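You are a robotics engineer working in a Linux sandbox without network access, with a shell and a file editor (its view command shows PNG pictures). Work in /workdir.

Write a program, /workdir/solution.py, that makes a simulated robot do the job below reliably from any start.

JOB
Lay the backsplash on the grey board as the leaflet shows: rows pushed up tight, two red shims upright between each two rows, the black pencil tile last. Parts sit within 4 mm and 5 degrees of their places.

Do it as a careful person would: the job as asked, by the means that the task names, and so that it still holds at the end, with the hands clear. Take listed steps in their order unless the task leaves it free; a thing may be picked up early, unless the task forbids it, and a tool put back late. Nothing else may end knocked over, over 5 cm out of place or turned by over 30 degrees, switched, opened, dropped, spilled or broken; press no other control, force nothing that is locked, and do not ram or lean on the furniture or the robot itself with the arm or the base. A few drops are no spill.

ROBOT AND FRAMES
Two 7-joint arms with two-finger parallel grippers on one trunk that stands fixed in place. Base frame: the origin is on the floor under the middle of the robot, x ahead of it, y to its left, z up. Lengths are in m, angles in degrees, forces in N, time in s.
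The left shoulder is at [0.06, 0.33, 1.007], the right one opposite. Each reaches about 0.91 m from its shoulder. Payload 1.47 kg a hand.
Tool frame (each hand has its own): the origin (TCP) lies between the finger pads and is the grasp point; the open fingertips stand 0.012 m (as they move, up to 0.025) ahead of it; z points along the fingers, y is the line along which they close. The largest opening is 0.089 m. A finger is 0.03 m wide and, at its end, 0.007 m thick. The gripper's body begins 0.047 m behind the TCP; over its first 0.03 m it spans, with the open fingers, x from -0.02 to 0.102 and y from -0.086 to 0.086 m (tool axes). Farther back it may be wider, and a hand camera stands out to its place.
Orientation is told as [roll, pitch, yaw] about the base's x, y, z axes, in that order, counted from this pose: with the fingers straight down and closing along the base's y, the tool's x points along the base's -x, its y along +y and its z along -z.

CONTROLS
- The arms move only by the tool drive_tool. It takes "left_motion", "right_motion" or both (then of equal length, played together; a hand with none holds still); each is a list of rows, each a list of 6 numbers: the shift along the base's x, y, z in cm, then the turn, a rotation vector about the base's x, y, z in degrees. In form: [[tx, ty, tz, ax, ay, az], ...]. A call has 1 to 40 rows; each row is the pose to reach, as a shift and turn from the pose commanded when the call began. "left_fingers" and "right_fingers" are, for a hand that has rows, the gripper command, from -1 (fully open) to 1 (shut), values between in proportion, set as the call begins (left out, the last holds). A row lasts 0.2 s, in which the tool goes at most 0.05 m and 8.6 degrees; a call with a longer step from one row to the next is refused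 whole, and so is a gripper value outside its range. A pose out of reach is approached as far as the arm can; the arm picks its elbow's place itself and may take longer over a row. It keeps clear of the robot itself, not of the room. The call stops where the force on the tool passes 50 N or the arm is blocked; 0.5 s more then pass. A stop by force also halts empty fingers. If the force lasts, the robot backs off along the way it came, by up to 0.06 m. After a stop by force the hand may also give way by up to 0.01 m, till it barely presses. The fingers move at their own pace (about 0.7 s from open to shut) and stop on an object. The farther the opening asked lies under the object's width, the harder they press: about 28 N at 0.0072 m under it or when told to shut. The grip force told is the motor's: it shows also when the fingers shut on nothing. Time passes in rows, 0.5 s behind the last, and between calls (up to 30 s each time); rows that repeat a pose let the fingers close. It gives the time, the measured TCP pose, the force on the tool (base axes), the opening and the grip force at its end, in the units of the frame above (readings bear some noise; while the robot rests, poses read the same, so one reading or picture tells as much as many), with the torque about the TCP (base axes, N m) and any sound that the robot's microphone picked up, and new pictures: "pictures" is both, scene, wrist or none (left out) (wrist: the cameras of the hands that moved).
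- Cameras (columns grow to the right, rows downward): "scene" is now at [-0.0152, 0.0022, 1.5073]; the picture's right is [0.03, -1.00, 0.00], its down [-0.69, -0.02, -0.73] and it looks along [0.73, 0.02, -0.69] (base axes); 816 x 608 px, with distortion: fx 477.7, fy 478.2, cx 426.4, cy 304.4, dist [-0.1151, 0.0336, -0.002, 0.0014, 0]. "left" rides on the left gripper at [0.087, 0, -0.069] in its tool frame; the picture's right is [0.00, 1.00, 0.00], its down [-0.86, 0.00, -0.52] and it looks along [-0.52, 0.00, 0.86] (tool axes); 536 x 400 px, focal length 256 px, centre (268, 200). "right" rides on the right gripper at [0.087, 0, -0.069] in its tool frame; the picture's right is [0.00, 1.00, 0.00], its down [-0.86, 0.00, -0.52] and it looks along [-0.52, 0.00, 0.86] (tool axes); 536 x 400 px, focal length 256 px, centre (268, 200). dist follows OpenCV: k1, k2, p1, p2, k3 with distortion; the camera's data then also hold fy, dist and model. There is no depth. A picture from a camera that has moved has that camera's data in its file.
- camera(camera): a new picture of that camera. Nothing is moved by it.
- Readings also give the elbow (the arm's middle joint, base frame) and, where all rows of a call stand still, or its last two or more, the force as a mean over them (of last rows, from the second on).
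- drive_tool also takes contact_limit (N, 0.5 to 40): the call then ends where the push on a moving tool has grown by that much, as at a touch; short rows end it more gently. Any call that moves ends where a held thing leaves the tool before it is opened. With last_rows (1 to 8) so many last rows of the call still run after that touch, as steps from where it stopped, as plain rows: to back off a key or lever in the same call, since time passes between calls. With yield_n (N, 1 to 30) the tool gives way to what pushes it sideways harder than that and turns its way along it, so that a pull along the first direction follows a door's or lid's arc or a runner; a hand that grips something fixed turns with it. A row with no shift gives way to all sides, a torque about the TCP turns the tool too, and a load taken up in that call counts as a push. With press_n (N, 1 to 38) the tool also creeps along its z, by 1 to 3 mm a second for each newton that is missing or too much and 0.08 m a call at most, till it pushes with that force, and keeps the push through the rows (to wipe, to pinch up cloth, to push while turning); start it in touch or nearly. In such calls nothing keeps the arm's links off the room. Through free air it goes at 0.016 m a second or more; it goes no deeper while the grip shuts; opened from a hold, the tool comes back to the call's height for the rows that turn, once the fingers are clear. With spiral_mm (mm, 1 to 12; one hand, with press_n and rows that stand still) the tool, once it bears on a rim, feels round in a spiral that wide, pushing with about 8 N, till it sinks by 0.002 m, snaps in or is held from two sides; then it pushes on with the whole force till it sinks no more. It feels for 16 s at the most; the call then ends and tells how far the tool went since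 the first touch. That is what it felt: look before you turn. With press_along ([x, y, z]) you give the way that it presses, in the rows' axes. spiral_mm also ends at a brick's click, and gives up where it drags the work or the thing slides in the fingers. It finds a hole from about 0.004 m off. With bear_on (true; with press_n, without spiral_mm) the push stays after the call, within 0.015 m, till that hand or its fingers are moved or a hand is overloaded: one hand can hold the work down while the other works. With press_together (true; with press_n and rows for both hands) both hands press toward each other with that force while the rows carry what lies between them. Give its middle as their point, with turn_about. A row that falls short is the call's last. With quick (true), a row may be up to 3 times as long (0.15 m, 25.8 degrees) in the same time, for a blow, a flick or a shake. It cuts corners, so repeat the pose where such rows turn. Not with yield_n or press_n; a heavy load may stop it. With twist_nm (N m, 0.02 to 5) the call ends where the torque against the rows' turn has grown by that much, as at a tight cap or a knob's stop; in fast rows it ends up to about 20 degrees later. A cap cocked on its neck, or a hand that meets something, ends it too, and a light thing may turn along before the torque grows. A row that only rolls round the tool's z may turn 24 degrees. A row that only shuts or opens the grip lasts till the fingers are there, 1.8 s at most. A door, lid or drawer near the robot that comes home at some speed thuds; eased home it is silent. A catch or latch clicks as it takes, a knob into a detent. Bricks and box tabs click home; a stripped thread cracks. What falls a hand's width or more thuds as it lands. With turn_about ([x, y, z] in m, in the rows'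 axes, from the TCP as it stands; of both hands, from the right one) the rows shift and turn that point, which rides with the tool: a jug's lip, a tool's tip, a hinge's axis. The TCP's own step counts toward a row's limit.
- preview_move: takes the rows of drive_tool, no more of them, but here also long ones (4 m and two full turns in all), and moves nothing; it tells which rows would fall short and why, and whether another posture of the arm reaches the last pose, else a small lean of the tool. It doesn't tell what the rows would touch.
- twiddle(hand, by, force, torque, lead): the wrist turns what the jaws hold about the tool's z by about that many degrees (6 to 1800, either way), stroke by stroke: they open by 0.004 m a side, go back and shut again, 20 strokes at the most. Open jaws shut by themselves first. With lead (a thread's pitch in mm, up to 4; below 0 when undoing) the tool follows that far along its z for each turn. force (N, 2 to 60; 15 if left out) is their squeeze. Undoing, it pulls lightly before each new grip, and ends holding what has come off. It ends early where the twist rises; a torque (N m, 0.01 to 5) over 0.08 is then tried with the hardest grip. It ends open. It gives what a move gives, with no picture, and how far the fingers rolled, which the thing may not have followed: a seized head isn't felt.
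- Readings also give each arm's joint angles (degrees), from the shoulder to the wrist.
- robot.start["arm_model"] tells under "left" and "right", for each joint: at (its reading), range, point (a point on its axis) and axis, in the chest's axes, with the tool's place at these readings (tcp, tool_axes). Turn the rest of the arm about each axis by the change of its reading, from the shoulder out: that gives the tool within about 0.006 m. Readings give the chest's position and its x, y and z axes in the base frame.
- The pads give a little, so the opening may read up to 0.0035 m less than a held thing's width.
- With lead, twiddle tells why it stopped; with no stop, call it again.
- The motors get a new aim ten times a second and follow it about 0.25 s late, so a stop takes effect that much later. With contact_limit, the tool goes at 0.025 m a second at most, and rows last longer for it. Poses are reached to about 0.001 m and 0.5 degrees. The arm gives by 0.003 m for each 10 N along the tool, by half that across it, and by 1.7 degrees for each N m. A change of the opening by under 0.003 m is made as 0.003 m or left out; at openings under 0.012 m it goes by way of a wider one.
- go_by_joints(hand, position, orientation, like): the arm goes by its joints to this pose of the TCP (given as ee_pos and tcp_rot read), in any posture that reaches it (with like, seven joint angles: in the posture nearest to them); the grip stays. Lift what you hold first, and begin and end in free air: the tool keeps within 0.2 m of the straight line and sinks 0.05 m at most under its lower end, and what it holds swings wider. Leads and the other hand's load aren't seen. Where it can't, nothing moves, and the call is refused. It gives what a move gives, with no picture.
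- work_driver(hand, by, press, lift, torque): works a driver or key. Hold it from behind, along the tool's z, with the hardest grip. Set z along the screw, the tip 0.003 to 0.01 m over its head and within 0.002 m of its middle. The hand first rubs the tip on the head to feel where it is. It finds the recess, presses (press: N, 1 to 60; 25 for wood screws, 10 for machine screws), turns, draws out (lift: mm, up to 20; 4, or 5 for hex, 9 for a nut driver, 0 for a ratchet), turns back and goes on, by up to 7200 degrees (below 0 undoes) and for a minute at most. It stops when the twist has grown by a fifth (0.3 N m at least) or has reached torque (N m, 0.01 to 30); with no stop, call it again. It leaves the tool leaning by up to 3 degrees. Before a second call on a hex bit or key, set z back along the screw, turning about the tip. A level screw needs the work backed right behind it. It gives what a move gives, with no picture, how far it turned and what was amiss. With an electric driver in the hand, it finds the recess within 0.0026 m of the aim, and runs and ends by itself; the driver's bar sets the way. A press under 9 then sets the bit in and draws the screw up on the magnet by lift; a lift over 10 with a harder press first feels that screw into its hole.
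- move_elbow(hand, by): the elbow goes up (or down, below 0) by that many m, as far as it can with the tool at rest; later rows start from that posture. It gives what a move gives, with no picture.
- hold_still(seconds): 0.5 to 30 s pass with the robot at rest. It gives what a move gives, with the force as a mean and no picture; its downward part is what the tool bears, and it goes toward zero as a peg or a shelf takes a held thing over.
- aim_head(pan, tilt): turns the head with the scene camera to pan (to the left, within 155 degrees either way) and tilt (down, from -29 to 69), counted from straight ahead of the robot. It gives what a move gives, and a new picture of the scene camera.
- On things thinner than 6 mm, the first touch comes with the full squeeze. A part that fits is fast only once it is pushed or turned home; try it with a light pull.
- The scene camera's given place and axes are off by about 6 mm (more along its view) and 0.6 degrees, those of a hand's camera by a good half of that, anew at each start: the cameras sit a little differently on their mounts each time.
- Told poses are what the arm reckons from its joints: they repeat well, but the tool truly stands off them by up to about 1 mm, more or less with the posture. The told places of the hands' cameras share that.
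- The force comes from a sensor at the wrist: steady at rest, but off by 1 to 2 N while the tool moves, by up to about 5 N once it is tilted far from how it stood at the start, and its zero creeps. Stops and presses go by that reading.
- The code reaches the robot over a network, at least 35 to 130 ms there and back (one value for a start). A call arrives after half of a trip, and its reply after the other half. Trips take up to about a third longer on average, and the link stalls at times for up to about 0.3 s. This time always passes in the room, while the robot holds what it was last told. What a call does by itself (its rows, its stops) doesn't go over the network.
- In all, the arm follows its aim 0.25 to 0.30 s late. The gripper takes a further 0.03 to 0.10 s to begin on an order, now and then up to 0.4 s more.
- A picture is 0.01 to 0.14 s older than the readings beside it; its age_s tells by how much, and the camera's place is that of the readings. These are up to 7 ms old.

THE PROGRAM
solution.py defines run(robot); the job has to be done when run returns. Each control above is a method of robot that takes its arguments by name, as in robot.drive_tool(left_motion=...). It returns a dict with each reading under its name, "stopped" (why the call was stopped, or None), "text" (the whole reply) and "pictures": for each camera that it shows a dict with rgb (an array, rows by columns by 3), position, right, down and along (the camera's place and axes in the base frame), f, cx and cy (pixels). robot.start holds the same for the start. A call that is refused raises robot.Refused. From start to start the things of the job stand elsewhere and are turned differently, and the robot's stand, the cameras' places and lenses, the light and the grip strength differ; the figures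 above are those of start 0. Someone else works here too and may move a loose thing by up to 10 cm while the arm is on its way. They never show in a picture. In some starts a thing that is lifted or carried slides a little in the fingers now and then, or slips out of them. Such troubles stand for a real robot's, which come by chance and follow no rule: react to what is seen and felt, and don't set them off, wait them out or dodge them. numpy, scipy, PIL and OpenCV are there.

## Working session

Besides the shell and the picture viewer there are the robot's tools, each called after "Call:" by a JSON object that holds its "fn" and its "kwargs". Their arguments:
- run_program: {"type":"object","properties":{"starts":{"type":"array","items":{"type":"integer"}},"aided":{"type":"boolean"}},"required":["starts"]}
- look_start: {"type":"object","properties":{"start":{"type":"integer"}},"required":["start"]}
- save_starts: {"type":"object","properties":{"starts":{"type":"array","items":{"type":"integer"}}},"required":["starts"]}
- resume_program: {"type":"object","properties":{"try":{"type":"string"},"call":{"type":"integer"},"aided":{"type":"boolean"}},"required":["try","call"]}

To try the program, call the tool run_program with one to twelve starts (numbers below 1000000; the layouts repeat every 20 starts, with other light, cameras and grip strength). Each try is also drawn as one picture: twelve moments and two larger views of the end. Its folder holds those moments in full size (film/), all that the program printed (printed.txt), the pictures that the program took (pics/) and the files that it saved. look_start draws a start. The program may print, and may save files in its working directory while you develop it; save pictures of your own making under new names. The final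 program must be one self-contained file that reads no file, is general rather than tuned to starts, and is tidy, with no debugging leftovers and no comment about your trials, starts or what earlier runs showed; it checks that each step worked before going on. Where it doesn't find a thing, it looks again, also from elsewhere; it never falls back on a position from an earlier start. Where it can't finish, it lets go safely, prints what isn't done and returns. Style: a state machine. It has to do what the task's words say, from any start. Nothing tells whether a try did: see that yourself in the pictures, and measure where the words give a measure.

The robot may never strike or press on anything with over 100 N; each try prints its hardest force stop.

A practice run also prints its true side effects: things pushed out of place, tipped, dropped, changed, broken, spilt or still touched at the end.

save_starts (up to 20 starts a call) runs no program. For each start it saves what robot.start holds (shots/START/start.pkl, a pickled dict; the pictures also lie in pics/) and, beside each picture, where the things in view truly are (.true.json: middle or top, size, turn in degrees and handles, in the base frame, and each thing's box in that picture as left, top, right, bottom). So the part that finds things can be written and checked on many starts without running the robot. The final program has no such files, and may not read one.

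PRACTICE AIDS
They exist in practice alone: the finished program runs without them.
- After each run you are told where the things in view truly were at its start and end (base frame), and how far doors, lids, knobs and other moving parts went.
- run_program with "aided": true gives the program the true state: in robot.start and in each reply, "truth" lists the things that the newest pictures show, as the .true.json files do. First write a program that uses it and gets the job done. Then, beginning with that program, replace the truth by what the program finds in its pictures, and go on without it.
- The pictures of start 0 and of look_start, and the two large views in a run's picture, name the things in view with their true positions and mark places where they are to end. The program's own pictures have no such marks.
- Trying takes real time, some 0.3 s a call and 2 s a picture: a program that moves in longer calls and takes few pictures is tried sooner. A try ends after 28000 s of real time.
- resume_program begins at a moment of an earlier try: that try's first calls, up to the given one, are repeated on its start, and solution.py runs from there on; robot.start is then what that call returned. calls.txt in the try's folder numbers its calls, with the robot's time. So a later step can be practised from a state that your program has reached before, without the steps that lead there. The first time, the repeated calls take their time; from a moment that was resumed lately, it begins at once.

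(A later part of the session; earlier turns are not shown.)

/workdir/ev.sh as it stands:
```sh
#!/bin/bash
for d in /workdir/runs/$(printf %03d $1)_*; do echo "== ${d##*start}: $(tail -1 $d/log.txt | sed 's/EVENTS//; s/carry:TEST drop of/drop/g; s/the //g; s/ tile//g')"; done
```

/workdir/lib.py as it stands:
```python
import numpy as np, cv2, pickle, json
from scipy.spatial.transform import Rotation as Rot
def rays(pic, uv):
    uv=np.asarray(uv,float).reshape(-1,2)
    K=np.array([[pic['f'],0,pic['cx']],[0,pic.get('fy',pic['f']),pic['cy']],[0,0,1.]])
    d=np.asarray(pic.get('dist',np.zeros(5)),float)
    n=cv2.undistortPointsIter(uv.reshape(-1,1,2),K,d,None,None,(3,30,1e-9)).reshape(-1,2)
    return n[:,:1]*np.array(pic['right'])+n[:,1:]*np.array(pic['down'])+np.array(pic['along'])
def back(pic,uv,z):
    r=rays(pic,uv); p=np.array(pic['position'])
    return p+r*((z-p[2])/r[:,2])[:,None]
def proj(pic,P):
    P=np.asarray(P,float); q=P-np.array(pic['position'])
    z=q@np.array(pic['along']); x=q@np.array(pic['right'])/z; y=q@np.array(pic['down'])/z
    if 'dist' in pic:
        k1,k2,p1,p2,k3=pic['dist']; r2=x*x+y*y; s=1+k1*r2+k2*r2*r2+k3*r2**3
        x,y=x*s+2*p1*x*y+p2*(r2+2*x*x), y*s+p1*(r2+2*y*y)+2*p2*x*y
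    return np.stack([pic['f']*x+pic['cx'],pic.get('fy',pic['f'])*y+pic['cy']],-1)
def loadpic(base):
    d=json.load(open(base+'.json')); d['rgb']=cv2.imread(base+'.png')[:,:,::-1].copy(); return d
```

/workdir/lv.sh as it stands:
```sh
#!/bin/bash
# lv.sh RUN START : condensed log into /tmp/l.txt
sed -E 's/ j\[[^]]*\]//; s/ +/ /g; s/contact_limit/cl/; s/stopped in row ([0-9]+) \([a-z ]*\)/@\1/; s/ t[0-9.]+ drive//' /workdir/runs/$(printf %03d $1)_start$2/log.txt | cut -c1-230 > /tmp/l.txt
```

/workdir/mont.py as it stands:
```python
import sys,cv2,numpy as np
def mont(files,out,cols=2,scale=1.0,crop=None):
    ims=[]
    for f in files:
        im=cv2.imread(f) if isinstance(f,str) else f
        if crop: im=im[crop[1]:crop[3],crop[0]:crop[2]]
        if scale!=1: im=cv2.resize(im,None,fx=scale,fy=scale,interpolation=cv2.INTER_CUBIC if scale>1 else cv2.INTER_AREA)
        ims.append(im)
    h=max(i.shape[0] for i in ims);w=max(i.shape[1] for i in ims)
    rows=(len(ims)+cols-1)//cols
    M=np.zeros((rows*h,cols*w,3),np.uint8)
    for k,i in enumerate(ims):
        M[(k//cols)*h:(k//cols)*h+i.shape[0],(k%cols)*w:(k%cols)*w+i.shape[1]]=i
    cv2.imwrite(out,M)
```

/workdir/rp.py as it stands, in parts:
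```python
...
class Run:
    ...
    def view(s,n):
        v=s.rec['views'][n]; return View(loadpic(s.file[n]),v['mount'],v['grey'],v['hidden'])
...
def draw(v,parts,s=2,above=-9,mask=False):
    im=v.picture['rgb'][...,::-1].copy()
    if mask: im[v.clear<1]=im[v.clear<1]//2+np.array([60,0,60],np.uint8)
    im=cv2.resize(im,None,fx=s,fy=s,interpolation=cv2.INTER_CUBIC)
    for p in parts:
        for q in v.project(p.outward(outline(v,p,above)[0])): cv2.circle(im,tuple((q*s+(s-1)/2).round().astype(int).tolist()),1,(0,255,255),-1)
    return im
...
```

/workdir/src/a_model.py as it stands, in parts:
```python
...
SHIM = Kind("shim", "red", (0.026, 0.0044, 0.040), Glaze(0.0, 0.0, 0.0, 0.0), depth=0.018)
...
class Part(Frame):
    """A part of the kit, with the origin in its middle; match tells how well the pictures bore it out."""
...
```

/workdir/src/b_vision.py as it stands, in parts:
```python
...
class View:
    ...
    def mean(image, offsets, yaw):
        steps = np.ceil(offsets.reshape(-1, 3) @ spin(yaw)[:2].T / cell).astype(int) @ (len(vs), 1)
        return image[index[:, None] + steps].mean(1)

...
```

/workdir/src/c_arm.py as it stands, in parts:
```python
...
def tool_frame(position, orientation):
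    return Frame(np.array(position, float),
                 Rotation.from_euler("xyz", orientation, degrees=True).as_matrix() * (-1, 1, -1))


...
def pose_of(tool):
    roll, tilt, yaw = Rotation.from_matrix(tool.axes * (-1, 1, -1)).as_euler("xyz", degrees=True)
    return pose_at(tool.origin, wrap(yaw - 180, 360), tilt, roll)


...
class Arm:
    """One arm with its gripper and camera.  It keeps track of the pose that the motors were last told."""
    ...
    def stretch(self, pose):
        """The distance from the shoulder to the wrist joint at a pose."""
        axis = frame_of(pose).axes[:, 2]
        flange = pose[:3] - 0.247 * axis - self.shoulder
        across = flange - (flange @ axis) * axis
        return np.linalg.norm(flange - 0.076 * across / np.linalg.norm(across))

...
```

Call:
{"fn": "run_program", "kwargs": {"starts": [7,10,11,12,13,14], "aided": true}}

```text
start 7: the program ran to its end; ended at 848 s after 348 calls; force stops 0; side effects: bs shim11 is still touched; picture: runs/015_start7/film.png
truly, at the start (base frame, m): white tile middle [0.434, 0.222, 0.745], turned -4.0 degrees; green tile middle [0.446, -0.262, 0.745], turned 24.0 degrees; blue half tile middle [0.554, -0.255, 0.745], turned 29.0 degrees; green half tile middle [0.553, 0.393, 0.745], turned 16.0 degrees; white tile middle [0.593, 0.314, 0.745], turned 0.0 degrees; white tile middle [0.441, 0.394, 0.745], turned -2.0 degrees; tile shim middle [0.715, 0.362, 0.764], turned -90.0 degrees; tile shim middle [0.715, -0.218, 0.764], turned -90.0 degrees; blue tile middle [0.618, -0.402, 0.745], turned 20.0 degrees; white tile middle [0.465, 0.322, 0.745], turned 0.0 degrees; green half tile middle [0.632, -0.263, 0.745], turned -7.0 degrees; tile shim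 middle [0.715, 0.3, 0.764], turned -90.0 degrees; tile shim middle [0.715, -0.28, 0.764], turned -90.0 degrees; white half tile middle [0.654, 0.385, 0.745], turned -14.0 degrees; blue tile middle [0.461, -0.367, 0.745], turned 7.0 degrees; white tile middle [0.594, 0.218, 0.745], turned -25.0 degrees
truly, at the end (base frame, m): white tile middle [0.445, 0.092, 0.756], turned -90.0 degrees; green tile middle [0.445, -0.019, 0.756], turned 90.0 degrees; blue half tile middle [0.445, -0.101, 0.756], turned 90.0 degrees; green half tile middle [0.502, 0.119, 0.756], turned -90.0 degrees; white tile middle [0.507, 0.038, 0.756], turned -90.0 degrees; white tile middle [0.441, 0.394, 0.745], turned -2.0 degrees; tile shim middle [0.715, 0.362, 0.764], turned -90.0 degrees; tile shim middle [0.478, 0.105, 0.825], turned -93.0 degrees; white tile middle [0.506, 0.289, 0.745], turned -87.0 degrees; green half tile middle [0.632, -0.263, 0.745], turned -7.0 degrees; tile shim middle [0.715, 0.3, 0.764], turned -90.0 degrees; tile shim middle [0.715, -0.28, 0.764], turned -90.0 degrees; white half tile middle [0.654, 0.385, 0.745], turned -14.0 degrees; blue tile middle [0.461, -0.367, 0.745], turned 7.0 degrees; white tile middle [0.502, -0.073, 0.756], turned -90.0 degrees; tile shim middle [0.715, 0.238, 0.764], turned -90.0 degrees
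Not done: the shim of row 2 at +110 mm is missing; the shim of row 2 at -110 mm is missing; the blue tile of row 3 at +82 mm is missing; the white tile of row 3 at -28 mm is missing; the green half tile of row 3 at -110 mm is missing; the shim of row 3 at +110 mm is missing; the shim of row 3 at -110 mm is missing; the white half tile of row 4 at +110 mm is missing; the blue tile of row 4 at +28 mm is missing; the white tile of row 4 at -82 mm is missing; the shim of row 4 at +110 mm is missing; the shim of row 4 at -110 mm is missing; the pencil tile of row 5 at +0 mm is missing; the white tile of row 2 at +28 mm is off its place.
calls 348 t 845.6 setbacks 35

start 10: the program ran to its end; ended at 1496 s after 603 calls; force stops 0; side effects: none; picture: runs/015_start10/film.png
truly, at the start (base frame, m): white tile middle [0.437, 0.275, 0.745], turned 12.0 degrees; green tile middle [0.42, -0.245, 0.745], turned 0.0 degrees; blue half tile middle [0.549, -0.244, 0.745], turned 2.0 degrees; green half tile middle [0.549, 0.456, 0.745], turned -12.0 degrees; white tile middle [0.579, 0.363, 0.745], turned 13.0 degrees; white tile middle [0.423, 0.448, 0.745], turned 7.0 degrees; tile shim middle [0.715, 0.412, 0.764], turned -90.0 degrees; tile shim middle [0.715, -0.168, 0.764], turned -90.0 degrees; blue tile middle [0.591, -0.312, 0.745], turned -1.0 degrees; white tile middle [0.449, 0.353, 0.745], turned -3.0 degrees; green half tile middle [0.644, -0.234, 0.745], turned -6.0 degrees; tile shim middle [0.715, 0.35, 0.764], turned -90.0 degrees; tile shim middle [0.715, -0.23, 0.764], turned -90.0 degrees; white half tile middle [0.645, 0.486, 0.745], turned -13.0 degrees; blue tile middle [0.431, -0.36, 0.745], turned 13.0 degrees; white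 tile middle [0.596, 0.255, 0.745], turned -12.0 degrees
truly, at the end (base frame, m): white tile middle [0.553, 0.031, 0.756], turned -90.0 degrees; green tile middle [0.445, 0.033, 0.756], turned 90.0 degrees; blue half tile middle [0.445, -0.05, 0.756], turned 90.0 degrees; green half tile middle [0.499, 0.169, 0.756], turned 180.0 degrees; white tile middle [0.499, -0.023, 0.756], turned -90.0 degrees; white tile middle [0.499, 0.087, 0.756], turned -90.0 degrees; tile shim middle [0.581, 0.168, 0.771], turned -90.0 degrees; tile shim middle [0.472, -0.05, 0.771], turned -90.0 degrees; blue tile middle [0.553, 0.143, 0.756], turned 90.0 degrees; white tile middle [0.445, 0.142, 0.756], turned -90.0 degrees; green half tile middle [0.553, -0.05, 0.756], turned 90.0 degrees; tile shim middle [0.526, 0.17, 0.771], turned -90.0 degrees; tile shim middle [0.526, -0.05, 0.771], turned -90.0 degrees; white half tile middle [0.608, 0.168, 0.756], turned 180.0 degrees; blue tile middle [0.608, 0.088, 0.756], turned 90.0 degrees; white tile middle [0.608, -0.023, 0.756], turned -90.0 degrees
Not done: the shim of row 4 at +110 mm is off its place; the shim of row 4 at -110 mm is off its place.
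calls 603 t 1495.5 setbacks 8

start 11: the program ran to its end; ended at 1583 s after 628 calls; force stops 0; side effects: none; picture: runs/015_start11/film.png
truly, at the start (base frame, m): white tile middle [0.445, 0.315, 0.745], turned 3.0 degrees; green tile middle [0.443, -0.15, 0.745], turned -24.0 degrees; blue half tile middle [0.561, -0.214, 0.745], turned 3.0 degrees; green half tile middle [0.556, 0.507, 0.745], turned -8.0 degrees; white tile middle [0.589, 0.399, 0.745], turned 1.0 degrees; white tile middle [0.456, 0.53, 0.745], turned -7.0 degrees; tile shim middle [0.715, 0.462, 0.764], turned -90.0 degrees; tile shim middle [0.715, -0.118, 0.764], turned -90.0 degrees; blue tile middle [0.591, -0.3, 0.745], turned 0.0 degrees; white tile middle [0.458, 0.419, 0.745], turned 19.0 degrees; green half tile middle [0.574, -0.138, 0.745], turned 30.0 degrees; tile shim middle [0.715, 0.4, 0.764], turned -90.0 degrees; tile shim middle [0.715, -0.18, 0.764], turned -90.0 degrees; white half tile middle [0.646, 0.494, 0.745], turned 20.0 degrees; blue tile middle [0.437, -0.295, 0.745], turned 13.0 degrees; white tile middle [0.608, 0.315, 0.745], turned 20.0 degrees
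truly, at the end (base frame, m): white tile middle [0.445, 0.192, 0.756], turned -90.0 degrees; green tile middle [0.445, 0.083, 0.756], turned 90.0 degrees; blue half tile middle [0.445, 0.0, 0.756], turned 90.0 degrees; green half tile middle [0.499, 0.219, 0.756], turned -90.0 degrees; white tile middle [0.499, 0.028, 0.756], turned -90.0 degrees; white tile middle [0.608, 0.029, 0.756], turned -90.0 degrees; tile shim middle [0.581, 0.218, 0.771], turned -90.0 degrees; tile shim middle [0.472, 0.0, 0.771], turned -90.0 degrees; blue tile middle [0.553, 0.192, 0.756], turned 90.0 degrees; white tile middle [0.499, 0.137, 0.756], turned -90.0 degrees; green half tile middle [0.553, 0.0, 0.756], turned 180.0 degrees; tile shim middle [0.526, 0.22, 0.771], turned -90.0 degrees; tile shim middle [0.581, 0.0, 0.771], turned -90.0 degrees; white half tile middle [0.608, 0.218, 0.756], turned -90.0 degrees; blue tile middle [0.607, 0.136, 0.756], turned 90.0 degrees; white tile middle [0.553, 0.082, 0.756], turned -90.0 degrees
The backsplash is laid.
calls 628 t 1582.8 setbacks 11

start 12: the program ran to its end; ended at 1569 s after 629 calls; force stops 0; side effects: none; picture: runs/015_start12/film.png
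truly, at the start (base frame, m): white tile middle [0.442, 0.287, 0.745], turned 1.0 degrees; green tile middle [0.434, -0.22, 0.745], turned -6.0 degrees; blue half tile middle [0.563, -0.232, 0.745], turned -144.0 degrees; green half tile middle [0.563, 0.429, 0.745], turned -30.0 degrees; white tile middle [0.596, 0.353, 0.745], turned -2.0 degrees; white tile middle [0.458, 0.476, 0.745], turned -2.0 degrees; tile shim middle [0.715, -0.168, 0.764], turned -90.0 degrees; blue tile middle [0.589, -0.35, 0.745], turned 9.0 degrees; white tile middle [0.455, 0.393, 0.745], turned 8.0 degrees; green half tile middle [0.651, -0.255, 0.745], turned -3.0 degrees; tile shim middle [0.715, 0.35, 0.764], turned -90.0 degrees; tile shim middle [0.715, -0.23, 0.764], turned -90.0 degrees; white half tile middle [0.656, 0.48, 0.745], turned 0.0 degrees; blue tile middle [0.433, -0.324, 0.745], turned -38.0 degrees; white tile middle [0.566, 0.265, 0.745], turned -7.0 degrees; tile shim middle [0.715, 0.288, 0.764], turned -90.0 degrees
truly, at the end (base frame, m): white tile middle [0.608, -0.023, 0.756], turned -90.0 degrees; green tile middle [0.445, 0.034, 0.756], turned 90.0 degrees; blue half tile middle [0.445, -0.05, 0.756], turned -90.0 degrees; green half tile middle [0.499, 0.17, 0.756], turned -90.0 degrees; white tile middle [0.499, -0.023, 0.756], turned -90.0 degrees; white tile middle [0.553, 0.032, 0.756], turned -90.0 degrees; tile shim middle [0.581, -0.051, 0.771], turned -90.0 degrees; tile shim middle [0.472, 0.169, 0.771], turned -90.0 degrees; blue tile middle [0.554, 0.143, 0.756], turned 90.0 degrees; white tile middle [0.499, 0.085, 0.756], turned -90.0 degrees; green half tile middle [0.553, -0.049, 0.756], turned 90.0 degrees; tile shim middle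 [0.581, 0.17, 0.771], turned -90.0 degrees; tile shim middle [0.472, -0.051, 0.771], turned -90.0 degrees; white half tile middle [0.608, 0.169, 0.756], turned 90.0 degrees; blue tile middle [0.608, 0.089, 0.756], turned 90.0 degrees; white tile middle [0.445, 0.14, 0.756], turned -90.0 degrees
No white half tile is in sight and in reach.
Not done: the white half tile of row 4 at +110 mm is missing; the pencil tile of row 5 at +0 mm is missing.
calls 629 t 1568.7 setbacks 11

start 13: the program ran to its end; ended at 697 s after 317 calls; force stops 0; side effects: none; picture: runs/015_start13/film.png
truly, at the start (base frame, m): white tile middle [0.433, 0.223, 0.745], turned -5.0 degrees; green tile middle [0.42, -0.291, 0.745], turned 1.0 degrees; blue half tile middle [0.525, -0.291, 0.745], turned 0.0 degrees; green half tile middle [0.564, 0.417, 0.745], turned -1.0 degrees; white tile middle [0.588, 0.31, 0.745], turned -2.0 degrees; white tile middle [0.441, 0.426, 0.745], turned 8.0 degrees; tile shim middle [0.715, 0.362, 0.764], turned -90.0 degrees; tile shim middle [0.715, -0.218, 0.764], turned -90.0 degrees; blue tile middle [0.602, -0.374, 0.745], turned 2.0 degrees; white tile middle [0.431, 0.322, 0.745], turned -33.0 degrees; green half tile middle [0.644, -0.297, 0.745], turned -4.0 degrees; tile shim middle [0.715, 0.3, 0.764], turned -90.0 degrees; tile shim middle [0.715, -0.28, 0.764], turned -90.0 degrees; white half tile middle [0.654, 0.419, 0.745], turned 26.0 degrees; blue tile middle [0.475, -0.378, 0.745], turned -27.0 degrees; white tile middle [0.57, 0.215, 0.745], turned -5.0 degrees
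truly, at the end (base frame, m): white tile middle [0.445, 0.091, 0.756], turned -90.0 degrees; green tile middle [0.445, -0.017, 0.756], turned 90.0 degrees; blue half tile middle [0.445, -0.1, 0.756], turned 90.0 degrees; green half tile middle [0.499, 0.119, 0.756], turned -90.0 degrees; white tile middle [0.499, 0.037, 0.756], turned -90.0 degrees; white tile middle [0.441, 0.426, 0.745], turned 8.0 degrees; tile shim middle [0.715, 0.362, 0.764], turned -90.0 degrees; tile shim middle [0.472, -0.1, 0.771], turned -90.0 degrees; blue tile middle [0.56, 0.093, 0.756], turned 90.0 degrees; white tile middle [0.431, 0.319, 0.745], turned -32.0 degrees; green half tile middle [0.56, -0.099, 0.756], turned 90.0 degrees; tile shim middle [0.715, 0.3, 0.764], turned -90.0 degrees; tile shim middle [0.715, -0.28, 0.764], turned -90.0 degrees; white half tile middle [0.654, 0.419, 0.745], turned 26.0 degrees; blue tile middle [0.475, -0.378, 0.745], turned -27.0 degrees; white tile middle [0.499, -0.073, 0.756], turned -89.0 degrees
Not done: the white tile of row 3 at -28 mm is missing; the shim of row 3 at +110 mm is missing; the shim of row 3 at -110 mm is missing; the white half tile of row 4 at +110 mm is missing; the blue tile of row 4 at +28 mm is missing; the white tile of row 4 at -82 mm is missing; the shim of row 4 at +110 mm is missing; the shim of row 4 at -110 mm is missing; the pencil tile of row 5 at +0 mm is missing; the blue tile of row 3 at +82 mm is off its place; the green half tile of row 3 at -110 mm is off its place.
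calls 317 t 695.2 setbacks 35

start 14: the program ran to its end; ended at 2007 s after 879 calls; force stops 0; side effects: none; picture: runs/015_start14/film.png
truly, at the start (base frame, m): white tile middle [0.41, 0.115, 0.745], turned 4.0 degrees; green tile middle [0.38, -0.354, 0.745], turned 36.0 degrees; blue half tile middle [0.495, -0.41, 0.745], turned -5.0 degrees; green half tile middle [0.51, 0.29, 0.745], turned -2.0 degrees; white tile middle [0.533, 0.222, 0.745], turned -2.0 degrees; white tile middle [0.389, 0.311, 0.745], turned 0.0 degrees; tile shim middle [0.665, 0.262, 0.764], turned -90.0 degrees; tile shim middle [0.665, -0.318, 0.764], turned -90.0 degrees; blue tile middle [0.545, -0.497, 0.745], turned 23.0 degrees; white tile middle [0.387, 0.19, 0.745], turned -3.0 degrees; green half tile middle [0.588, -0.349, 0.745], turned 4.0 degrees; tile shim middle [0.665, 0.2, 0.764], turned -90.0 degrees; tile shim middle [0.665, -0.38, 0.764], turned -90.0 degrees; white half tile middle [0.583, 0.338, 0.745], turned -12.0 degrees; blue tile middle [0.394, -0.475, 0.745], turned -25.0 degrees; white tile middle [0.543, 0.112, 0.745], turned -8.0 degrees
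truly, at the end (base frame, m): white tile middle [0.47, 0.4, 0.745], turned 0.0 degrees; green tile middle [0.395, -0.117, 0.756], turned 90.0 degrees; blue half tile middle [0.395, -0.199, 0.756], turned 90.0 degrees; green half tile middle [0.454, 0.124, 0.745], turned 102.0 degrees; white tile middle [0.449, -0.173, 0.756], turned -90.0 degrees; white tile middle [0.459, 0.118, 0.755], turned -87.0 degrees; tile shim middle [0.665, 0.262, 0.764], turned -90.0 degrees; tile shim middle [0.451, -0.292, 0.751], turned 30.0 degrees; blue tile middle [0.505, -0.34, 0.745], turned 0.0 degrees; white tile middle [0.395, -0.011, 0.756], turned -90.0 degrees; green half tile middle [0.449, 0.02, 0.756], turned 90.0 degrees; tile shim middle [0.665, 0.2, 0.764], turned -90.0 degrees; tile shim middle [0.422, -0.2, 0.771], turned -90.0 degrees; white half tile middle [0.583, 0.338, 0.745], turned -12.0 degrees; blue tile middle [0.508, -0.043, 0.756], turned 92.0 degrees; white tile middle [0.448, -0.064, 0.756], turned -90.0 degrees
Not done: the blue tile of row 3 at +82 mm is missing; the white tile of row 3 at -28 mm is missing; the green half tile of row 3 at -110 mm is missing; the shim of row 3 at +110 mm is missing; the shim of row 3 at -110 mm is missing; the white half tile of row 4 at +110 mm is missing; the blue tile of row 4 at +28 mm is missing; the white tile of row 4 at -82 mm is missing; the shim of row 4 at +110 mm is missing; the shim of row 4 at -110 mm is missing; the pencil tile of row 5 at +0 mm is missing.
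calls 879 t 2007.3 setbacks 31
```

```bash
cd /workdir; ./ev.sh 15 | python3 -c "
import sys,re
for l in sys.stdin:
    ev=[e.strip() for e in l.split('|')]; out=[]; last=None; k=0
    for e in ev:
        key=re.sub(r'^\d+:','',e)
        if key==last: k+=1; continue
        if k: out.append('x%d'%(k+1))
        k=0; last=key; out.append(e)
    if k: out.append('x%d'%(k+1))
    print(' | '.join(out)[:1500]); print()
"
```

```text
== 10:  37:drop white | 52:PARK | 64:set_down:a part slipped from left hand | 78:SHIFT | 117:drop green half | 132:PARK | 152:drop white | 168:PARK | 266:drop green half | 281:PARK | 369:drop white half | 431:drop shim | 446:PARK | 457:STAND_UP | 507:CENTRE | x4 | 545:drop pencil | 560:PARK | 575:CENTRE

== 11:  87:drop green half | 102:carry:a part slipped from left hand | 161:drop shim | 176:PARK | 187:STAND_UP | 239:drop blue | 250:park:a part slipped from right hand | 277:drop green half | 291:FREE | 351:carry:a part slipped from left hand | 361:approach:shim is not where it was | 412:carry:a part slipped from left hand | 463:drop shim | 477:CENTRE | x6 | 580:FREE | 586:carry:a part slipped from right hand | 603:PARK

== 12:  21:grip:fingers met something beside blue half | 33:drop blue half | 58:drop white | 73:PARK | 124:drop green half | 184:drop shim | 199:PARK | 209:STAND_UP | 263:drop blue | 279:PARK | 312:drop white | 393:drop white half | 476:drop shim | 491:PARK | 494:approach:shim is not where it was | 509:PARK | 519:STAND_UP | 526:CENTRE | 565:drop pencil | 580:PARK | 588:CENTRE | x2 | 609:SEEK | x3

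== 13:  49:carry:a part slipped from right hand | 66:PARK | 119:drop white | 136:PARK | 234:drop green half | 249:PARK | 257:CENTRE | 280:carry:a part slipped from left hand | 287:seek:left arm fell short of its aim | 288:recover:row 1 steps farther than a row can; nothing moved | x29 | 317:finish:row 1 steps farther than a row can; nothing moved

== 14:  38:drop white | 53:PARK | 104:drop green half | 113:SEEK | x3 | 168:drop white | 199:drop shim | 252:drop blue | 273:set_down:blue does not go into its place | 278:PARK | 297:set_down:blue does not go into its place | 302:PARK | 321:set_down:blue does not go into its place | 326:PARK | 345:set_down:blue does not go into its place | 350:PARK | 369:set_down:blue does not go into its place | 374:PARK | 393:set_down:blue does not go into its place | 398:PARK | 417:set_down:blue does not go into its place | 422:PARK | 441:set_down:blue does not go into its place | 446:PARK | 465:set_down:blue does not go into its place | 470:PARK | 489:set_down:blue does not go into its place | 494:PARK | 513:set_down:blue does not go into its place | 518:PARK | 537:set_down:blue does not go into its place | 542:PARK | 561:set_down:blue does not go into its place | 566:PARK | 585:set_down:blue does not go into its place | 590:PARK | 609:set_down:blue does not go into its place | 614:PARK | 633:set_down:blue does not go into its place | 638:PARK | 657:set_down:blue does not go into its place | 662:PARK | 681:set_down:blue does not go into its place | 686:PARK | 705:set_down:blue does not go into its place | 710:PARK | 729:set_down:blue does not go into its place | 734:PARK | 753:set_down:blue does not go into its place | 758:PARK | 777:set_down:blue does not go into its place | 782:PARK | 801:set_down:blue does not go into its place | 806:PARK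 | 825:set_down:blue does not go into its place 

== 7:  24:drop blue half | 91:carry:a part slipped from left hand | 108:PARK | 128:drop white | 143:PARK | 163:drop white | 201:drop shim | 216:PARK | x2 | 243:STAND_UP | 249:grip:fingers missed shim | 267:PARK | 278:STAND_UP | 285:grip:fingers missed shim | 302:PARK | 313:STAND_UP | 321:carry:right arm fell short of its aim | 322:park:right arm fell short of its aim | 323:recover:row 1 steps farther than a row can; nothing moved | x25 | 348:finish:row 1 steps farther than a row can; nothing moved
```

```bash
cd /workdir && cat > ev.sh <<'E'
#!/bin/bash
for d in /workdir/runs/$(printf %03d $1)_*; do echo "== ${d##*start}: $(tail -1 $d/log.txt | sed 's/EVENTS//; s/carry:TEST drop of/drop/g; s/the //g; s/ tile//g; s/a part slipped from \(left\|right\) hand/SLIP/g' | tr '|' '\n' | awk '{k=$0; sub(/^ *[0-9]+:/,"",k); c[k]++; if (c[k]<=4) printf "%s|", $0; else if (c[k]==5) printf " (more%s)|", k}' | sed 's/ | */|/g' | cut -c1-900)"; done
E
grep -B9 -A3 "fell short" runs/015_start13/log.txt | cut -c1-190 | head -14; grep -B14 -A3 "fell short" runs/015_start7/log.txt | cut -c1-190 | head -24
```

```text
   #282 t685.7 drive l n3 uvh[ 13.7 313.2  99.7] rot[  0.3  -0.2 146. ] F[ 0.1  1.  -0.9] w0.0039 j[ 69 -19 -69 145 -25  45 -14]  
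CHOOSE [white tile of row 3 at -28 mm]
SEEK [white tile of row 3 at -28 mm]
   #283 t688.3 drive l n10 uvh[-119.1  411.3  269. ] rot[  0.4  -0.3 179.9] F[ 0.2  1.  -0.7] w0.0039 j[ 30 -57 -33 143 -27  89  11]  
   #284 camera
   #285 t691.3 drive l n10 uvh[-11.  306.4 100. ] rot[   0.4   27.6 -179.8] F[ 0.3  1.8 -0.5] w0.0889 j[ 24 -24 -37 169 -64   8  48]  PIC 
        TRUE white tile [ 11.9 309.8  -5.8] -32.0 tilt 0
   #286 t693.8 drive l n6 uvh[-91.3 391.3  99.5] rot[   0.4   27.6 -179.8] F[ 0.8  1.8 -0.9] w0.0889 j[ 14 -71 -68 181 -77  44  20]  PIC 
   #287 t695.2 drive l n8 uvh[-89.3 369.8 100.6] rot[   0.2   27.7 -179.9] F[ 0.3  1.8 -0.8] w0.0889 j[ 26 -96 -78 181 -90  71  29]  PIC 
  SETBACK the left arm fell short of its aim
RECOVER [white tile of row 3 at -28 mm]
  SETBACK row 1 steps farther than a row can; nothing moved
RECOVER [white tile of row 3 at -28 mm]
--
  check white tile uvh [88.2 28.7  5. ] rpy [ 0.   0.  90.3] m1.00 err [8.8 1.2 0.3]
  check white tile uvh [ 83.1 -82.5   5. ] rpy [ 0.   0.  89.9] m1.00 err [ 3.7 -0.  -0.1]
CHOOSE [None]
APPROACH [shim of row 2 at +110 mm]
   #316 t826.4 drive r n18 uvh[-121.8 -428.9  269. ] rot[   0.     0.2 -180. ] F[-0.1  0.  -0.2] w0.0000 j[ 62 -80 -41 140 -44 109  35]  
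   #317 t830.8 drive r n19 uvh[ 130.4 -279.4   84.7] rot[  0.    0.3 -90.1] F[0. 0. 0.] w0.0561 j[118 -81 -84 115 -79  91 -37]  PIC 
        TRUE tile shim [ 130.6 -281.6    8.9] 180.0 tilt 0
  seen shim uvh [ 131.2 -281.1    9. ] rpy [ 0.  0. -0.] m1.00 ('right', array([0.1, 0. , 0. ]), 0.018)
GRIP [shim of row 2 at +110 mm]
   #318 t835.7 drive r n21 uvh[ 130.7 -281.    58.1] rot[  0.    0.1 179.7] F[0.3 0.  0. ] w0.0153 j[118 -77 -90 116 -78  84  53]  
   #319 t838.4 drive r n10 uvh[ 131.3 -280.7   36.2] rot[  0.    0.1 179.7] F[-0.1 -0.2  0. ] w0.0153 j[118 -78 -93 116 -80  82  53] contact_limit=4.0 
   #320 t840.0 drive r n4 uvh[ 131.3 -280.7   36.3] rot[  0.    0.1 179.7] F[-0.1 -0.3  0. ] w0.0044 j[118 -78 -93 116 -80  82  53]  
CARRY [shim of row 2 at +110 mm]
   #321 t844.6 drive r n22 uvh[56.5 96.1 99.7] rot[  0.    0.3 -93.6] F[-0.2 -0.2 -0.1] w0.0044 j[175 -77 -89  87 -77  91  -4]  
  SETBACK the right arm fell short of its aim
RECOVER [shim of row 2 at +110 mm]
PARK [shim of row 2 at +110 mm]
   #322 t845.6 drive r n21 uvh[ 57.6  95.8 100.6] rot[  0.    0.3 -93.1] F[ 0.1  0.  -0.1] w0.0044 j[176 -77 -89  87 -77  91  -4]  
  SETBACK the right arm fell short of its aim
RECOVER [None]
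  SETBACK row 1 steps farther than a row can; nothing moved
RECOVER [None]
--
RECOVER [None]
```

```bash
cd /workdir && ./lv.sh 15 10; n=$(grep -n "^CENTRE" /tmp/l.txt | head -1 | cut -d: -f1); sed -n "$((n-28)),$((n+40))p" /tmp/l.txt | grep -v "check .*tile\|^CHOOSE" | cut -c1-140
```

```text
 #499 l n20 uvh[228.2 28. 21.7] rot[ 0. -0.2 179.9] F[-0.3 -1. -0.2] w0.0698 cl=4.0 
 #500 l n5 uvh[232. 27.6 74.4] rot[ 0. -0.2 179.9] F[-0.9 -0.8 -0.3] w0.0698 
 laid blue tile uvh [188.7 27.4 5. ] rpy [ 0. 0. 90.] m0.90 err [ 0.5 -0.1 0. ]
CHECK [blue tile of row 4 at +28 mm]
 #501 l n5 uvh[139.6 -0.4 129.9] rot[ 0.3 19.5 179.9] F[-0.4 -0.4 -0.1] w0.0000 PIC 
 TRUE white tile [133.1 -28.4 5.1] -90.0 tilt 0
 #502 l n6 uvh[ 10. 0.4 130.4] rot[ -0.2 14.6 179.8] F[-0.4 -0.5 -0.2] w0.0000 PIC 
 TRUE green tile [ 25.1 -26.5 5.1] 90.0 tilt 0
 check shim uvh [ 52.4 110.9 20. ] rpy [ 2.2 -0.1 94.8] m1.00 err [0.2 0.9 4.8]
 check shim uvh [ 51.8 -109.3 20. ] rpy [ 2.4 0.1 86. ] m1.00 err [-0.4 0.7 -4. ]
 check shim uvh [107.6 110.6 20. ] rpy [-2.4 -0.1 87.3] m0.77 err [ 1. 0.6 -2.7]
 check shim uvh [ 106.4 -109.5 20.7] rpy [ 1.9 -0.2 88.6] m0.93 err [-0.2 0.5 -1.4]
 check shim uvh [159. 113.7 20.1] rpy [ 6.2 0.4 93.9] m0.87 err [-2. 3.7 3.9]
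 check shim uvh [ 159.8 -109.8 20.4] rpy [ 4.7 -0.5 85.6] m1.00 err [-1.2 0.2 -4.4]
CENTRE [shim of row 4 at +110 mm]
 #503 l n8 uvh[161.3 114.2 96.3] rot[ -0.1 -0.4 179.7] F[-0.7 -0.9 -0.2] w0.0400 
 #504 l n17 uvh[161. 113.7 46.3] rot[ -0.1 -0.3 179.7] F[-0.5 -0.8 -0.4] w0.0400 cl=3.0 
 #505 l n4 uvh[161. 113.7 46.2] rot[ -0.1 -0.3 179.7] F[-0.4 -0.7 0. ] w0.0266 
 #506 l n5 uvh[160.8 110.1 46.4] rot[ -0.1 -0.3 179.7] F[-0.6 -1.2 -0.3] w0.0266 cl=12.0 
 #507 l n4 uvh[160.8 110.2 46.4] rot[ -0.1 -0.3 179.7] F[-0.6 -1. -0.3] w0.0400 
INSPECT [shim of row 4 at +110 mm]
 #508 l n5 uvh[160.9 110.2 91.2] rot[ -0.1 -0.3 179.7] F[-0.7 -0.6 -0.2] w0.0400 PIC 
 TRUE tile shim [161. 109.6 20.1] -90.0 tilt 0
 TRUE white half tile [188. 108.7 5.1] 180.0 tilt 0
 #509 l n3 uvh[160.9 110.3 95.9] rot[ -0.1 -0.3 179.7] F[-0.5 -0.7 -0.1] w0.0562 PIC 
 TRUE tile shim [161. 109.6 20.1] -90.0 tilt 0
 TRUE white half tile [188. 108.7 5.1] 180.0 tilt 0
 laid shim uvh [155.7 110. 20. ] rpy [14.6 -0. 90.1] m1.00 err [-5.3 0. 0.1]
CHECK [shim of row 4 at +110 mm]
 #510 l n6 uvh[139.8 -0.4 130.3] rot[ -0.2 19.6 179.8] F[-0.7 -0.4 -0.2] w0.0000 PIC 
 TRUE white tile [133.1 -28.4 5.1] -90.0 tilt 0
 #511 l n6 uvh[ 9.6 -0.3 129.2] rot[ 0.1 14.8 179.8] F[-0.5 -0.6 -0.1] w0.0000 PIC 
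 TRUE green tile [ 25.1 -26.5 5.1] 90.0 tilt 0
 check shim uvh [ 52.4 111.2 20. ] rpy [ 2.9 -0.1 94.8] m0.95 err [0.2 1.2 4.8]
 check shim uvh [ 52. -109.6 20. ] rpy [ 2.4 0.1 86.1] m1.00 err [-0.2 0.4 -3.9]
 check shim uvh [107.1 110.3 20.9] rpy [ 0. -0.2 88.8] m0.92 err [ 0.5 0.3 -1.2]
 check shim uvh [ 106.5 -109.7 20.7] rpy [ 2. -0.3 88.2] m0.91 err [-0.1 0.3 -1.8]
 check shim uvh [161.3 106.7 20. ] rpy [ 1.9 -0.1 97.2] m0.89 err [ 0.3 -3.3 7.2]
 check shim uvh [ 160.1 -110. 20.5] rpy [ 4.7 -0.5 85.7] m0.98 err [-0.9 -0. -4.3]
CENTRE [shim of row 4 at +110 mm]
 #512 l n8 uvh[161.1 106.9 95.6] rot[ 0.1 -0.2 179.7] F[-0.4 -0.9 0.3] w0.0400 
```

```bash
cd /workdir && python3 - <<'E'
from rp import *
R=Run('15.10')
ims=[]
for ns in ([501,502],[510,511]):
    fits=[f for f in R.fits if f['views']==ns and f['kind']=='shim']
    best=[max(fits[i:i+3],key=lambda f:f['out'][2]) for i in range(0,len(fits),3)]
    parts=[Part(f['out'][0],f['out'][1],SHIM,f['out'][2]) for f in best]
    for n in ns: ims.append(draw(R.view(n),parts,s=1.5,above=best[0]['above'],mask=True))
mont(ims,'v/a.png',2)
E
```

```text
(no output)
```

View /workdir/v/a.png

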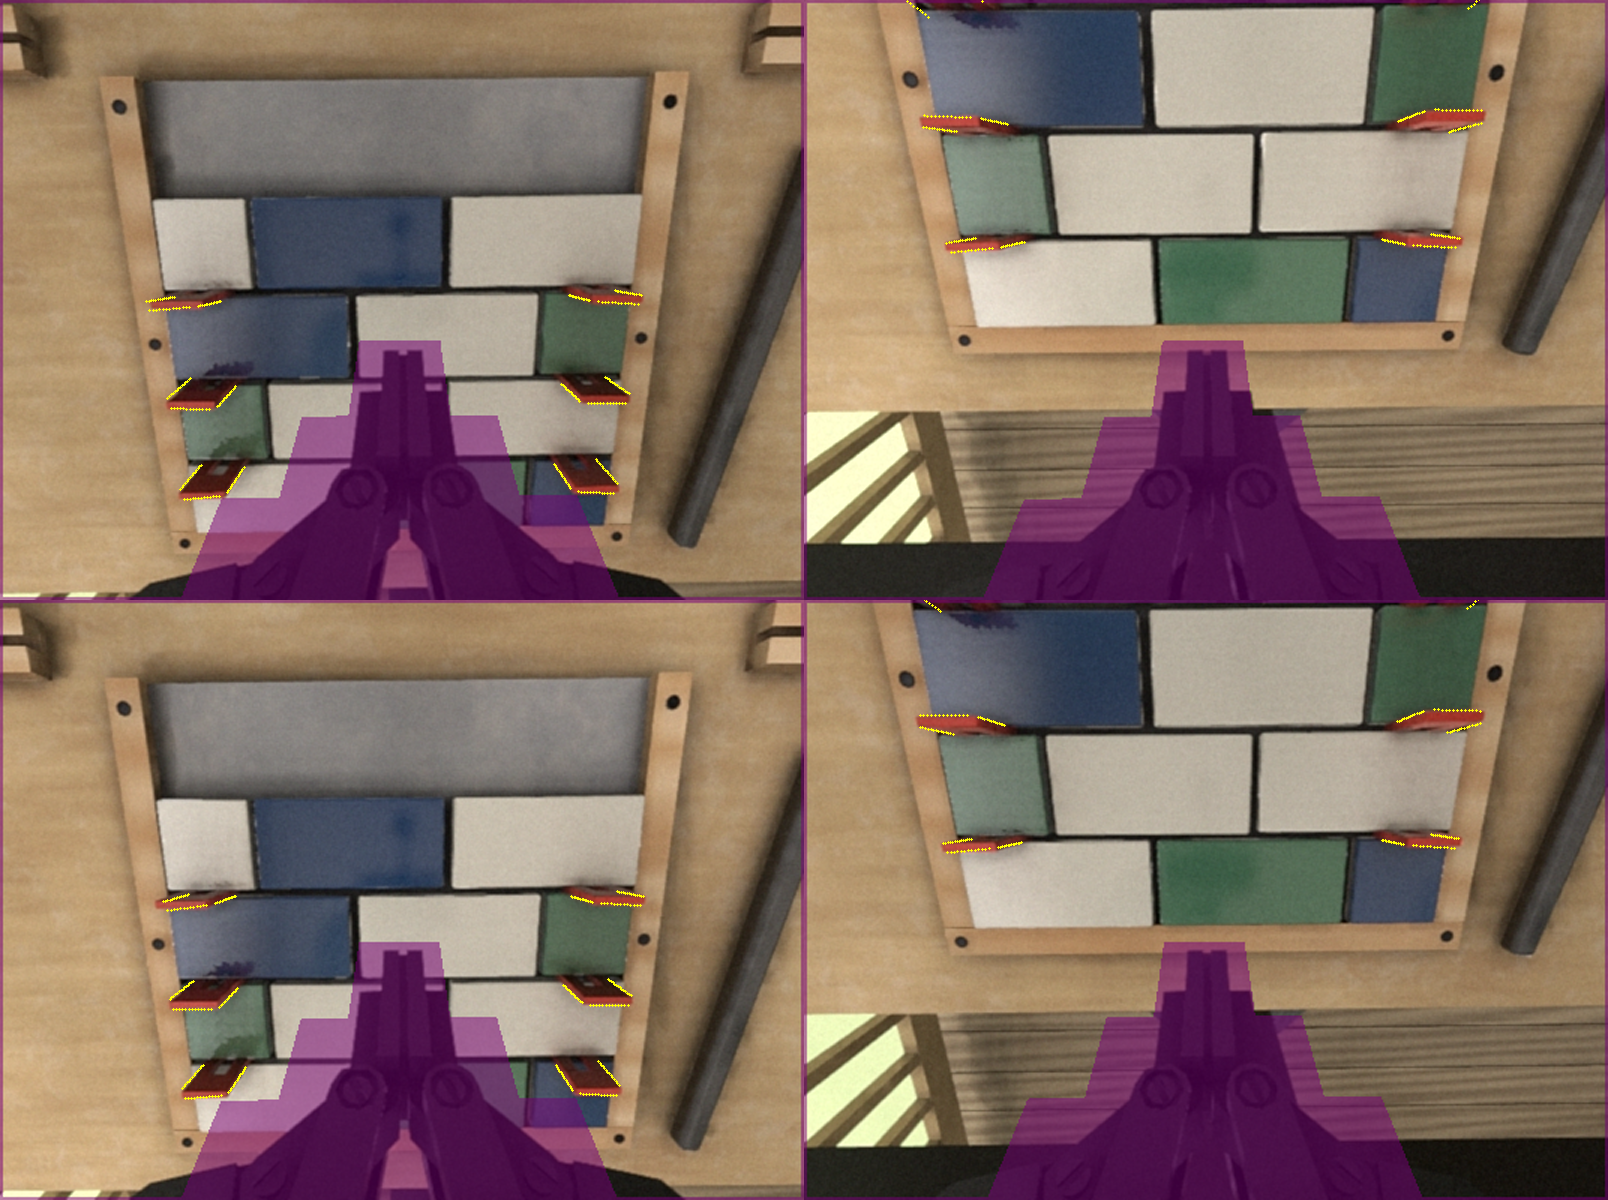

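```bash
cd /workdir && cat > t_j.py <<'E'
from rp import *
import re
st=pickle.load(open(glob.glob('shots/*/start.pkl')[0],'rb'))
for s in ('left','right'): print(s,[j['range'] for j in st['arm_model'][s]['joints']] if 'joints' in st['arm_model'][s] else st['arm_model'][s])
class Rb: start={}
rows=[]; cyc=[]
for f in sum([glob.glob(f'runs/{int(r):03d}_*/log.txt') for r in sys.argv[1:]],[]):
    o=None; cur={}; last={}
    for l in open(f):
        m=re.match(r'  board \[(.*?)\]',l)
        if m: o=np.array(m[1].split(),float)
        if l[0].isupper(): state=l.split()[0]
        if l.startswith(('APPROACH','PUSH','CHECK','SEEK','SHIFT')): new=True
        m=re.match(r'   #(\d+) t\S+ (\w+) ([lr]) n\d+ uvh\[(.*?)\] rot\[(.*?)\].* j\[(.*?)\]',l)
        if m and o is not None:
            p=np.array(m[4].split(),float)/1000+o; r=np.array(m[5].split(),float); j=np.array(m[6].split(),float)
            a=Arm(Rb,'left' if m[3]=='l' else 'right'); rows.append((a.sign,a.stretch(pose_of(tool_frame(p,r))),*j,m[2]=='go_by'))
            if new and m[3] in last: cur[m[3]]=[last[m[3]]*(a.sign,1,a.sign,1,a.sign,1,1)]; cyc.append(cur[m[3]])
            if abs(p[0]-0.3)>0.01 or p[2]<1: new=False
            if m[3] in cur: cur[m[3]].append(j*(a.sign,1,a.sign,1,a.sign,1,1))
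            last[m[3]]=j
A=np.array(rows)
for lo in range(60,185,10):
    s=A[(A[:,5]>=lo)&(A[:,5]<lo+10)]
    if len(s): print('j4',lo,len(s),'stretch',s[:,1].min().round(3),s[:,1].max().round(3))
for sg in (1,-1):
    s=A[A[:,0]==sg]; print(sg,'min',s[:,2:9].min(0),'max',s[:,2:9].max(0),'home',s[s[:,9]>0][:,2:9].mean(0).round())
C=np.array([[*c[0][:3],*np.abs(np.array(c)).max(0)[[0,2,4]]] for c in cyc])
for k,name in ((0,'j1'),(2,'j3')):
  for lo in range(-180,180,20):
    s=C[(C[:,k]>=lo)&(C[:,k]<lo+20)]
    if len(s): print(name,lo,len(s),'max |j1| |j3| |j5|',s[:,3:].max(0))
E
python3 t_j.py 12 14 15 2>&1 | cut -c1-200
```

```text
left {'at': [26.6, -3.05, 3.99, 117.72, 0.23, 65.33, -149.51], 'range': [[-175.0, 175.0], [-116.0, 118.0], [-175.0, 175.0], [-3.0, 181.0], [-175.0, 175.0], [-95.0, 178.0], [-175.0, 175.0]], 'point': [
right {'at': [76.16, -39.69, -42.04, 120.51, -25.41, 91.07, -139.05], 'range': [[-175.0, 175.0], [-116.0, 118.0], [-175.0, 175.0], [-3.0, 181.0], [-175.0, 175.0], [-95.0, 178.0], [-175.0, 175.0]], 'po
Traceback (most recent call last):
  File "/workdir/t_j.py", line 18, in <module>
    if new and m[3] in last: cur[m[3]]=[last[m[3]]*(a.sign,1,a.sign,1,a.sign,1,1)]; cyc.append(cur[m[3]])
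       ^^^
NameError: name 'new' is not defined
```

```bash
cd /workdir && sed -i 's/o=None; cur={}; last={}/o=None; cur={}; last={}; new=False/; /^for s in (.left.,.right.): print/d' t_j.py && python3 t_j.py 12 14 15 2>&1 | cut -c1-200
```

```text
j4 60 203 stretch 0.59 0.617
j4 70 368 stretch 0.562 0.597
j4 80 270 stretch 0.534 0.573
j4 90 442 stretch 0.502 0.543
j4 100 1185 stretch 0.45 0.51
j4 110 972 stretch 0.413 0.474
j4 120 941 stretch 0.368 0.434
j4 130 796 stretch 0.326 0.391
j4 140 814 stretch 0.244 0.345
j4 150 166 stretch 0.212 0.295
j4 160 85 stretch 0.169 0.244
j4 170 12 stretch 0.115 0.193
j4 180 3 stretch 0.1 0.106
1 min [-150.  -96. -154.   33. -121.   -2. -140.] max [174.  79. 147. 181.  83. 107. 117.] home [-19. -45.  -1. 145.  -1.  80. -20.]
-1 min [-149. -100. -160.   47.  -80.  -16. -154.] max [176.  75. 146. 181.  76. 109. 122.] home [-19. -45.  -1. 145.  -1.  80. -20.]
j1 -160 7 max |j1| |j3| |j5| [158. 147.  59.]
j1 -140 14 max |j1| |j3| |j5| [139. 160.  42.]
j1 -120 9 max |j1| |j3| |j5| [167. 147.  60.]
j1 -100 11 max |j1| |j3| |j5| [130. 140.  50.]
j1 -80 21 max |j1| |j3| |j5| [176. 159.  83.]
j1 -60 65 max |j1| |j3| |j5| [149. 160.  79.]
j1 -40 142 max |j1| |j3| |j5| [164. 133.  77.]
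j1 -20 262 max |j1| |j3| |j5| [150. 142.  76.]
j1 0 277 max |j1| |j3| |j5| [139. 142. 121.]
j1 20 191 max |j1| |j3| |j5| [148. 146.  90.]
j1 40 41 max |j1| |j3| |j5| [174. 154.  62.]
j1 60 4 max |j1| |j3| |j5| [133. 118.  45.]
j1 80 6 max |j1| |j3| |j5| [141. 143.  51.]
j1 100 4 max |j1| |j3| |j5| [113. 147.  43.]
j1 120 5 max |j1| |j3| |j5| [139. 154.  40.]
j1 140 6 max |j1| |j3| |j5| [154. 146.  41.]
j1 160 1 max |j1| |j3| |j5| [171. 120.  53.]
j3 -160 8 max |j1| |j3| |j5| [149. 154.  33.]
j3 -140 6 max |j1| |j3| |j5| [154. 147.  43.]
j3 -120 6 max |j1| |j3| |j5| [171. 143.  53.]
j3 -100 2 max |j1| |j3| |j5| [133. 118.  45.]
j3 -80 12 max |j1| |j3| |j5| [149. 146.  58.]
j3 -60 59 max |j1| |j3| |j5| [174. 154.  57.]
j3 -40 126 max |j1| |j3| |j5| [157. 140.  90.]
j3 -20 261 max |j1| |j3| |j5| [112. 133.  67.]
j3 0 275 max |j1| |j3| |j5| [102. 130. 121.]
j3 20 183 max |j1| |j3| |j5| [164. 160.  83.]
j3 40 56 max |j1| |j3| |j5| [176. 159.  80.]
j3 60 23 max |j1| |j3| |j5| [144. 155.  77.]
j3 80 8 max |j1| |j3| |j5| [167. 144.  60.]
j3 100 19 max |j1| |j3| |j5| [158. 139.  59.]
j3 120 11 max |j1| |j3| |j5| [150. 147.  40.]
j3 140 10 max |j1| |j3| |j5| [150. 159.  38.]
j3 160 1 max |j1| |j3| |j5| [131. 160.  15.]
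```

```bash
cd /workdir && ./lv.sh 15 12; grep -n "white half\|examined" /tmp/l.txt | tail -22 | cut -c1-200; ./lv.sh 15 14; echo; grep -n "examined\|SETBACK\|^SURVEY" /tmp/l.txt | head -24 | cut -c1-230
```

```text
834: laid white half tile uvh [194.1 108.6 5. ] rpy [ 0. 0. 90.3] m0.99 err [ 5.9 -1.4 0.3]
835:CHOOSE [white half tile of row 4 at +110 mm]
887:PUSH [white half tile of row 4 at +110 mm]
894: laid white half tile uvh [191. 108.6 5. ] rpy [ 0. 0. 90.] m0.90 err [ 2.8 -1.4 0. ]
895:CHOOSE [white half tile of row 4 at +110 mm]
915: TRUE white half tile [190.4 109.2 4.9] 90.0 tilt 180
918: TRUE white half tile [190.4 109.2 4.9] 90.0 tilt 180
921:PUSH [white half tile of row 4 at +110 mm]
927: laid white half tile uvh [188.5 108.6 5. ] rpy [ 0. 0. 90.] m0.90 err [ 0.3 -1.4 0. ]
928:CHOOSE [white half tile of row 4 at +110 mm]
952: examined [246. 80. -0.] -> ('shim uvh [214.8 73.9 29.7] rpy [-0.5 0.2 89.9] m0.90', (0.026, 0.0044, 0.04)) | TRUE tile shim [215.3 74.1 29.9] y-89 t0; white half tile [188.4 109.2 4.9] y90 t180
987: check white half tile uvh [187. 110. 5.] rpy [ 0. 0. 90.1] m0.80 err [-1.2 -0. 0.1]
1008: examined [116. 197. -0.] -> ('shim uvh [122.6 202.1 -8.8] rpy [ 0. 0. 89.9] m0.92', (0.04, 0.026, 0.0044)) | TRUE tile shim [122.7 202.4 -9.1] y0 t90
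1054: check white half tile uvh [187.3 109.9 5. ] rpy [ 0. 0. 90.2] m0.60 err [-0.9 -0.1 0.2]
1068: TRUE white half tile [188.4 109.2 4.9] 90.0 tilt 180
1071: TRUE white half tile [188.4 109.2 4.9] 90.0 tilt 180
1139: check white half tile uvh [187.4 110. 5. ] rpy [ 0. 0. 90.] m0.68 err [-0.8 0. -0. ]
1166: examined [ 234. -268. 5.] -> ('pencil tile uvh [ 231.6 -269.1 8.8] rpy [ -2. 4.3 -89.9] m0.99', (0.269, 0.016, 0.016)) | TRUE 
1200: check white half tile uvh [187.9 110.7 5. ] rpy [ 0. 0. 90.1] m0.82 err [-0.3 0.7 0.1]
1234: check white half tile uvh [187.1 110. 5. ] rpy [ 0. 0. 90.2] m0.74 err [-1.1 0. 0.2]
1249: TRUE white half tile [188.4 109.2 4.9] 90.0 tilt 180
1252: TRUE white half tile [188.4 109.2 4.9] 90.0 tilt 180

21:SURVEY [None]
79: SETBACK TEST drop of white tile
90: examined [ 50. 160. 2.] -> ('white tile uvh [ 44. 159.3 12.2] rpy [-19.2 -10.8 -29.3] m1.00', (0.105, 0.05, 0.01)) | TRUE white tile [ 44.4 158.5 12.2] y-29 t22
201: SETBACK TEST drop of green half tile
214:SURVEY [green half tile of row 2 at +110 mm]
241:SURVEY [green half tile of row 2 at +110 mm]
269:SURVEY [green half tile of row 2 at +110 mm]
349: SETBACK TEST drop of white tile
412: SETBACK TEST drop of shim
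525: SETBACK TEST drop of blue tile
566: SETBACK the blue tile does not go into its place
600: SETBACK the blue tile does not go into its place
634: SETBACK the blue tile does not go into its place
668: SETBACK the blue tile does not go into its place
702: SETBACK the blue tile does not go into its place
736: SETBACK the blue tile does not go into its place
770: SETBACK the blue tile does not go into its place
804: SETBACK the blue tile does not go into its place
838: SETBACK the blue tile does not go into its place
872: SETBACK the blue tile does not go into its place
906: SETBACK the blue tile does not go into its place
940: SETBACK the blue tile does not go into its place
974: SETBACK the blue tile does not go into its place
1008: SETBACK the blue tile does not go into its place
```

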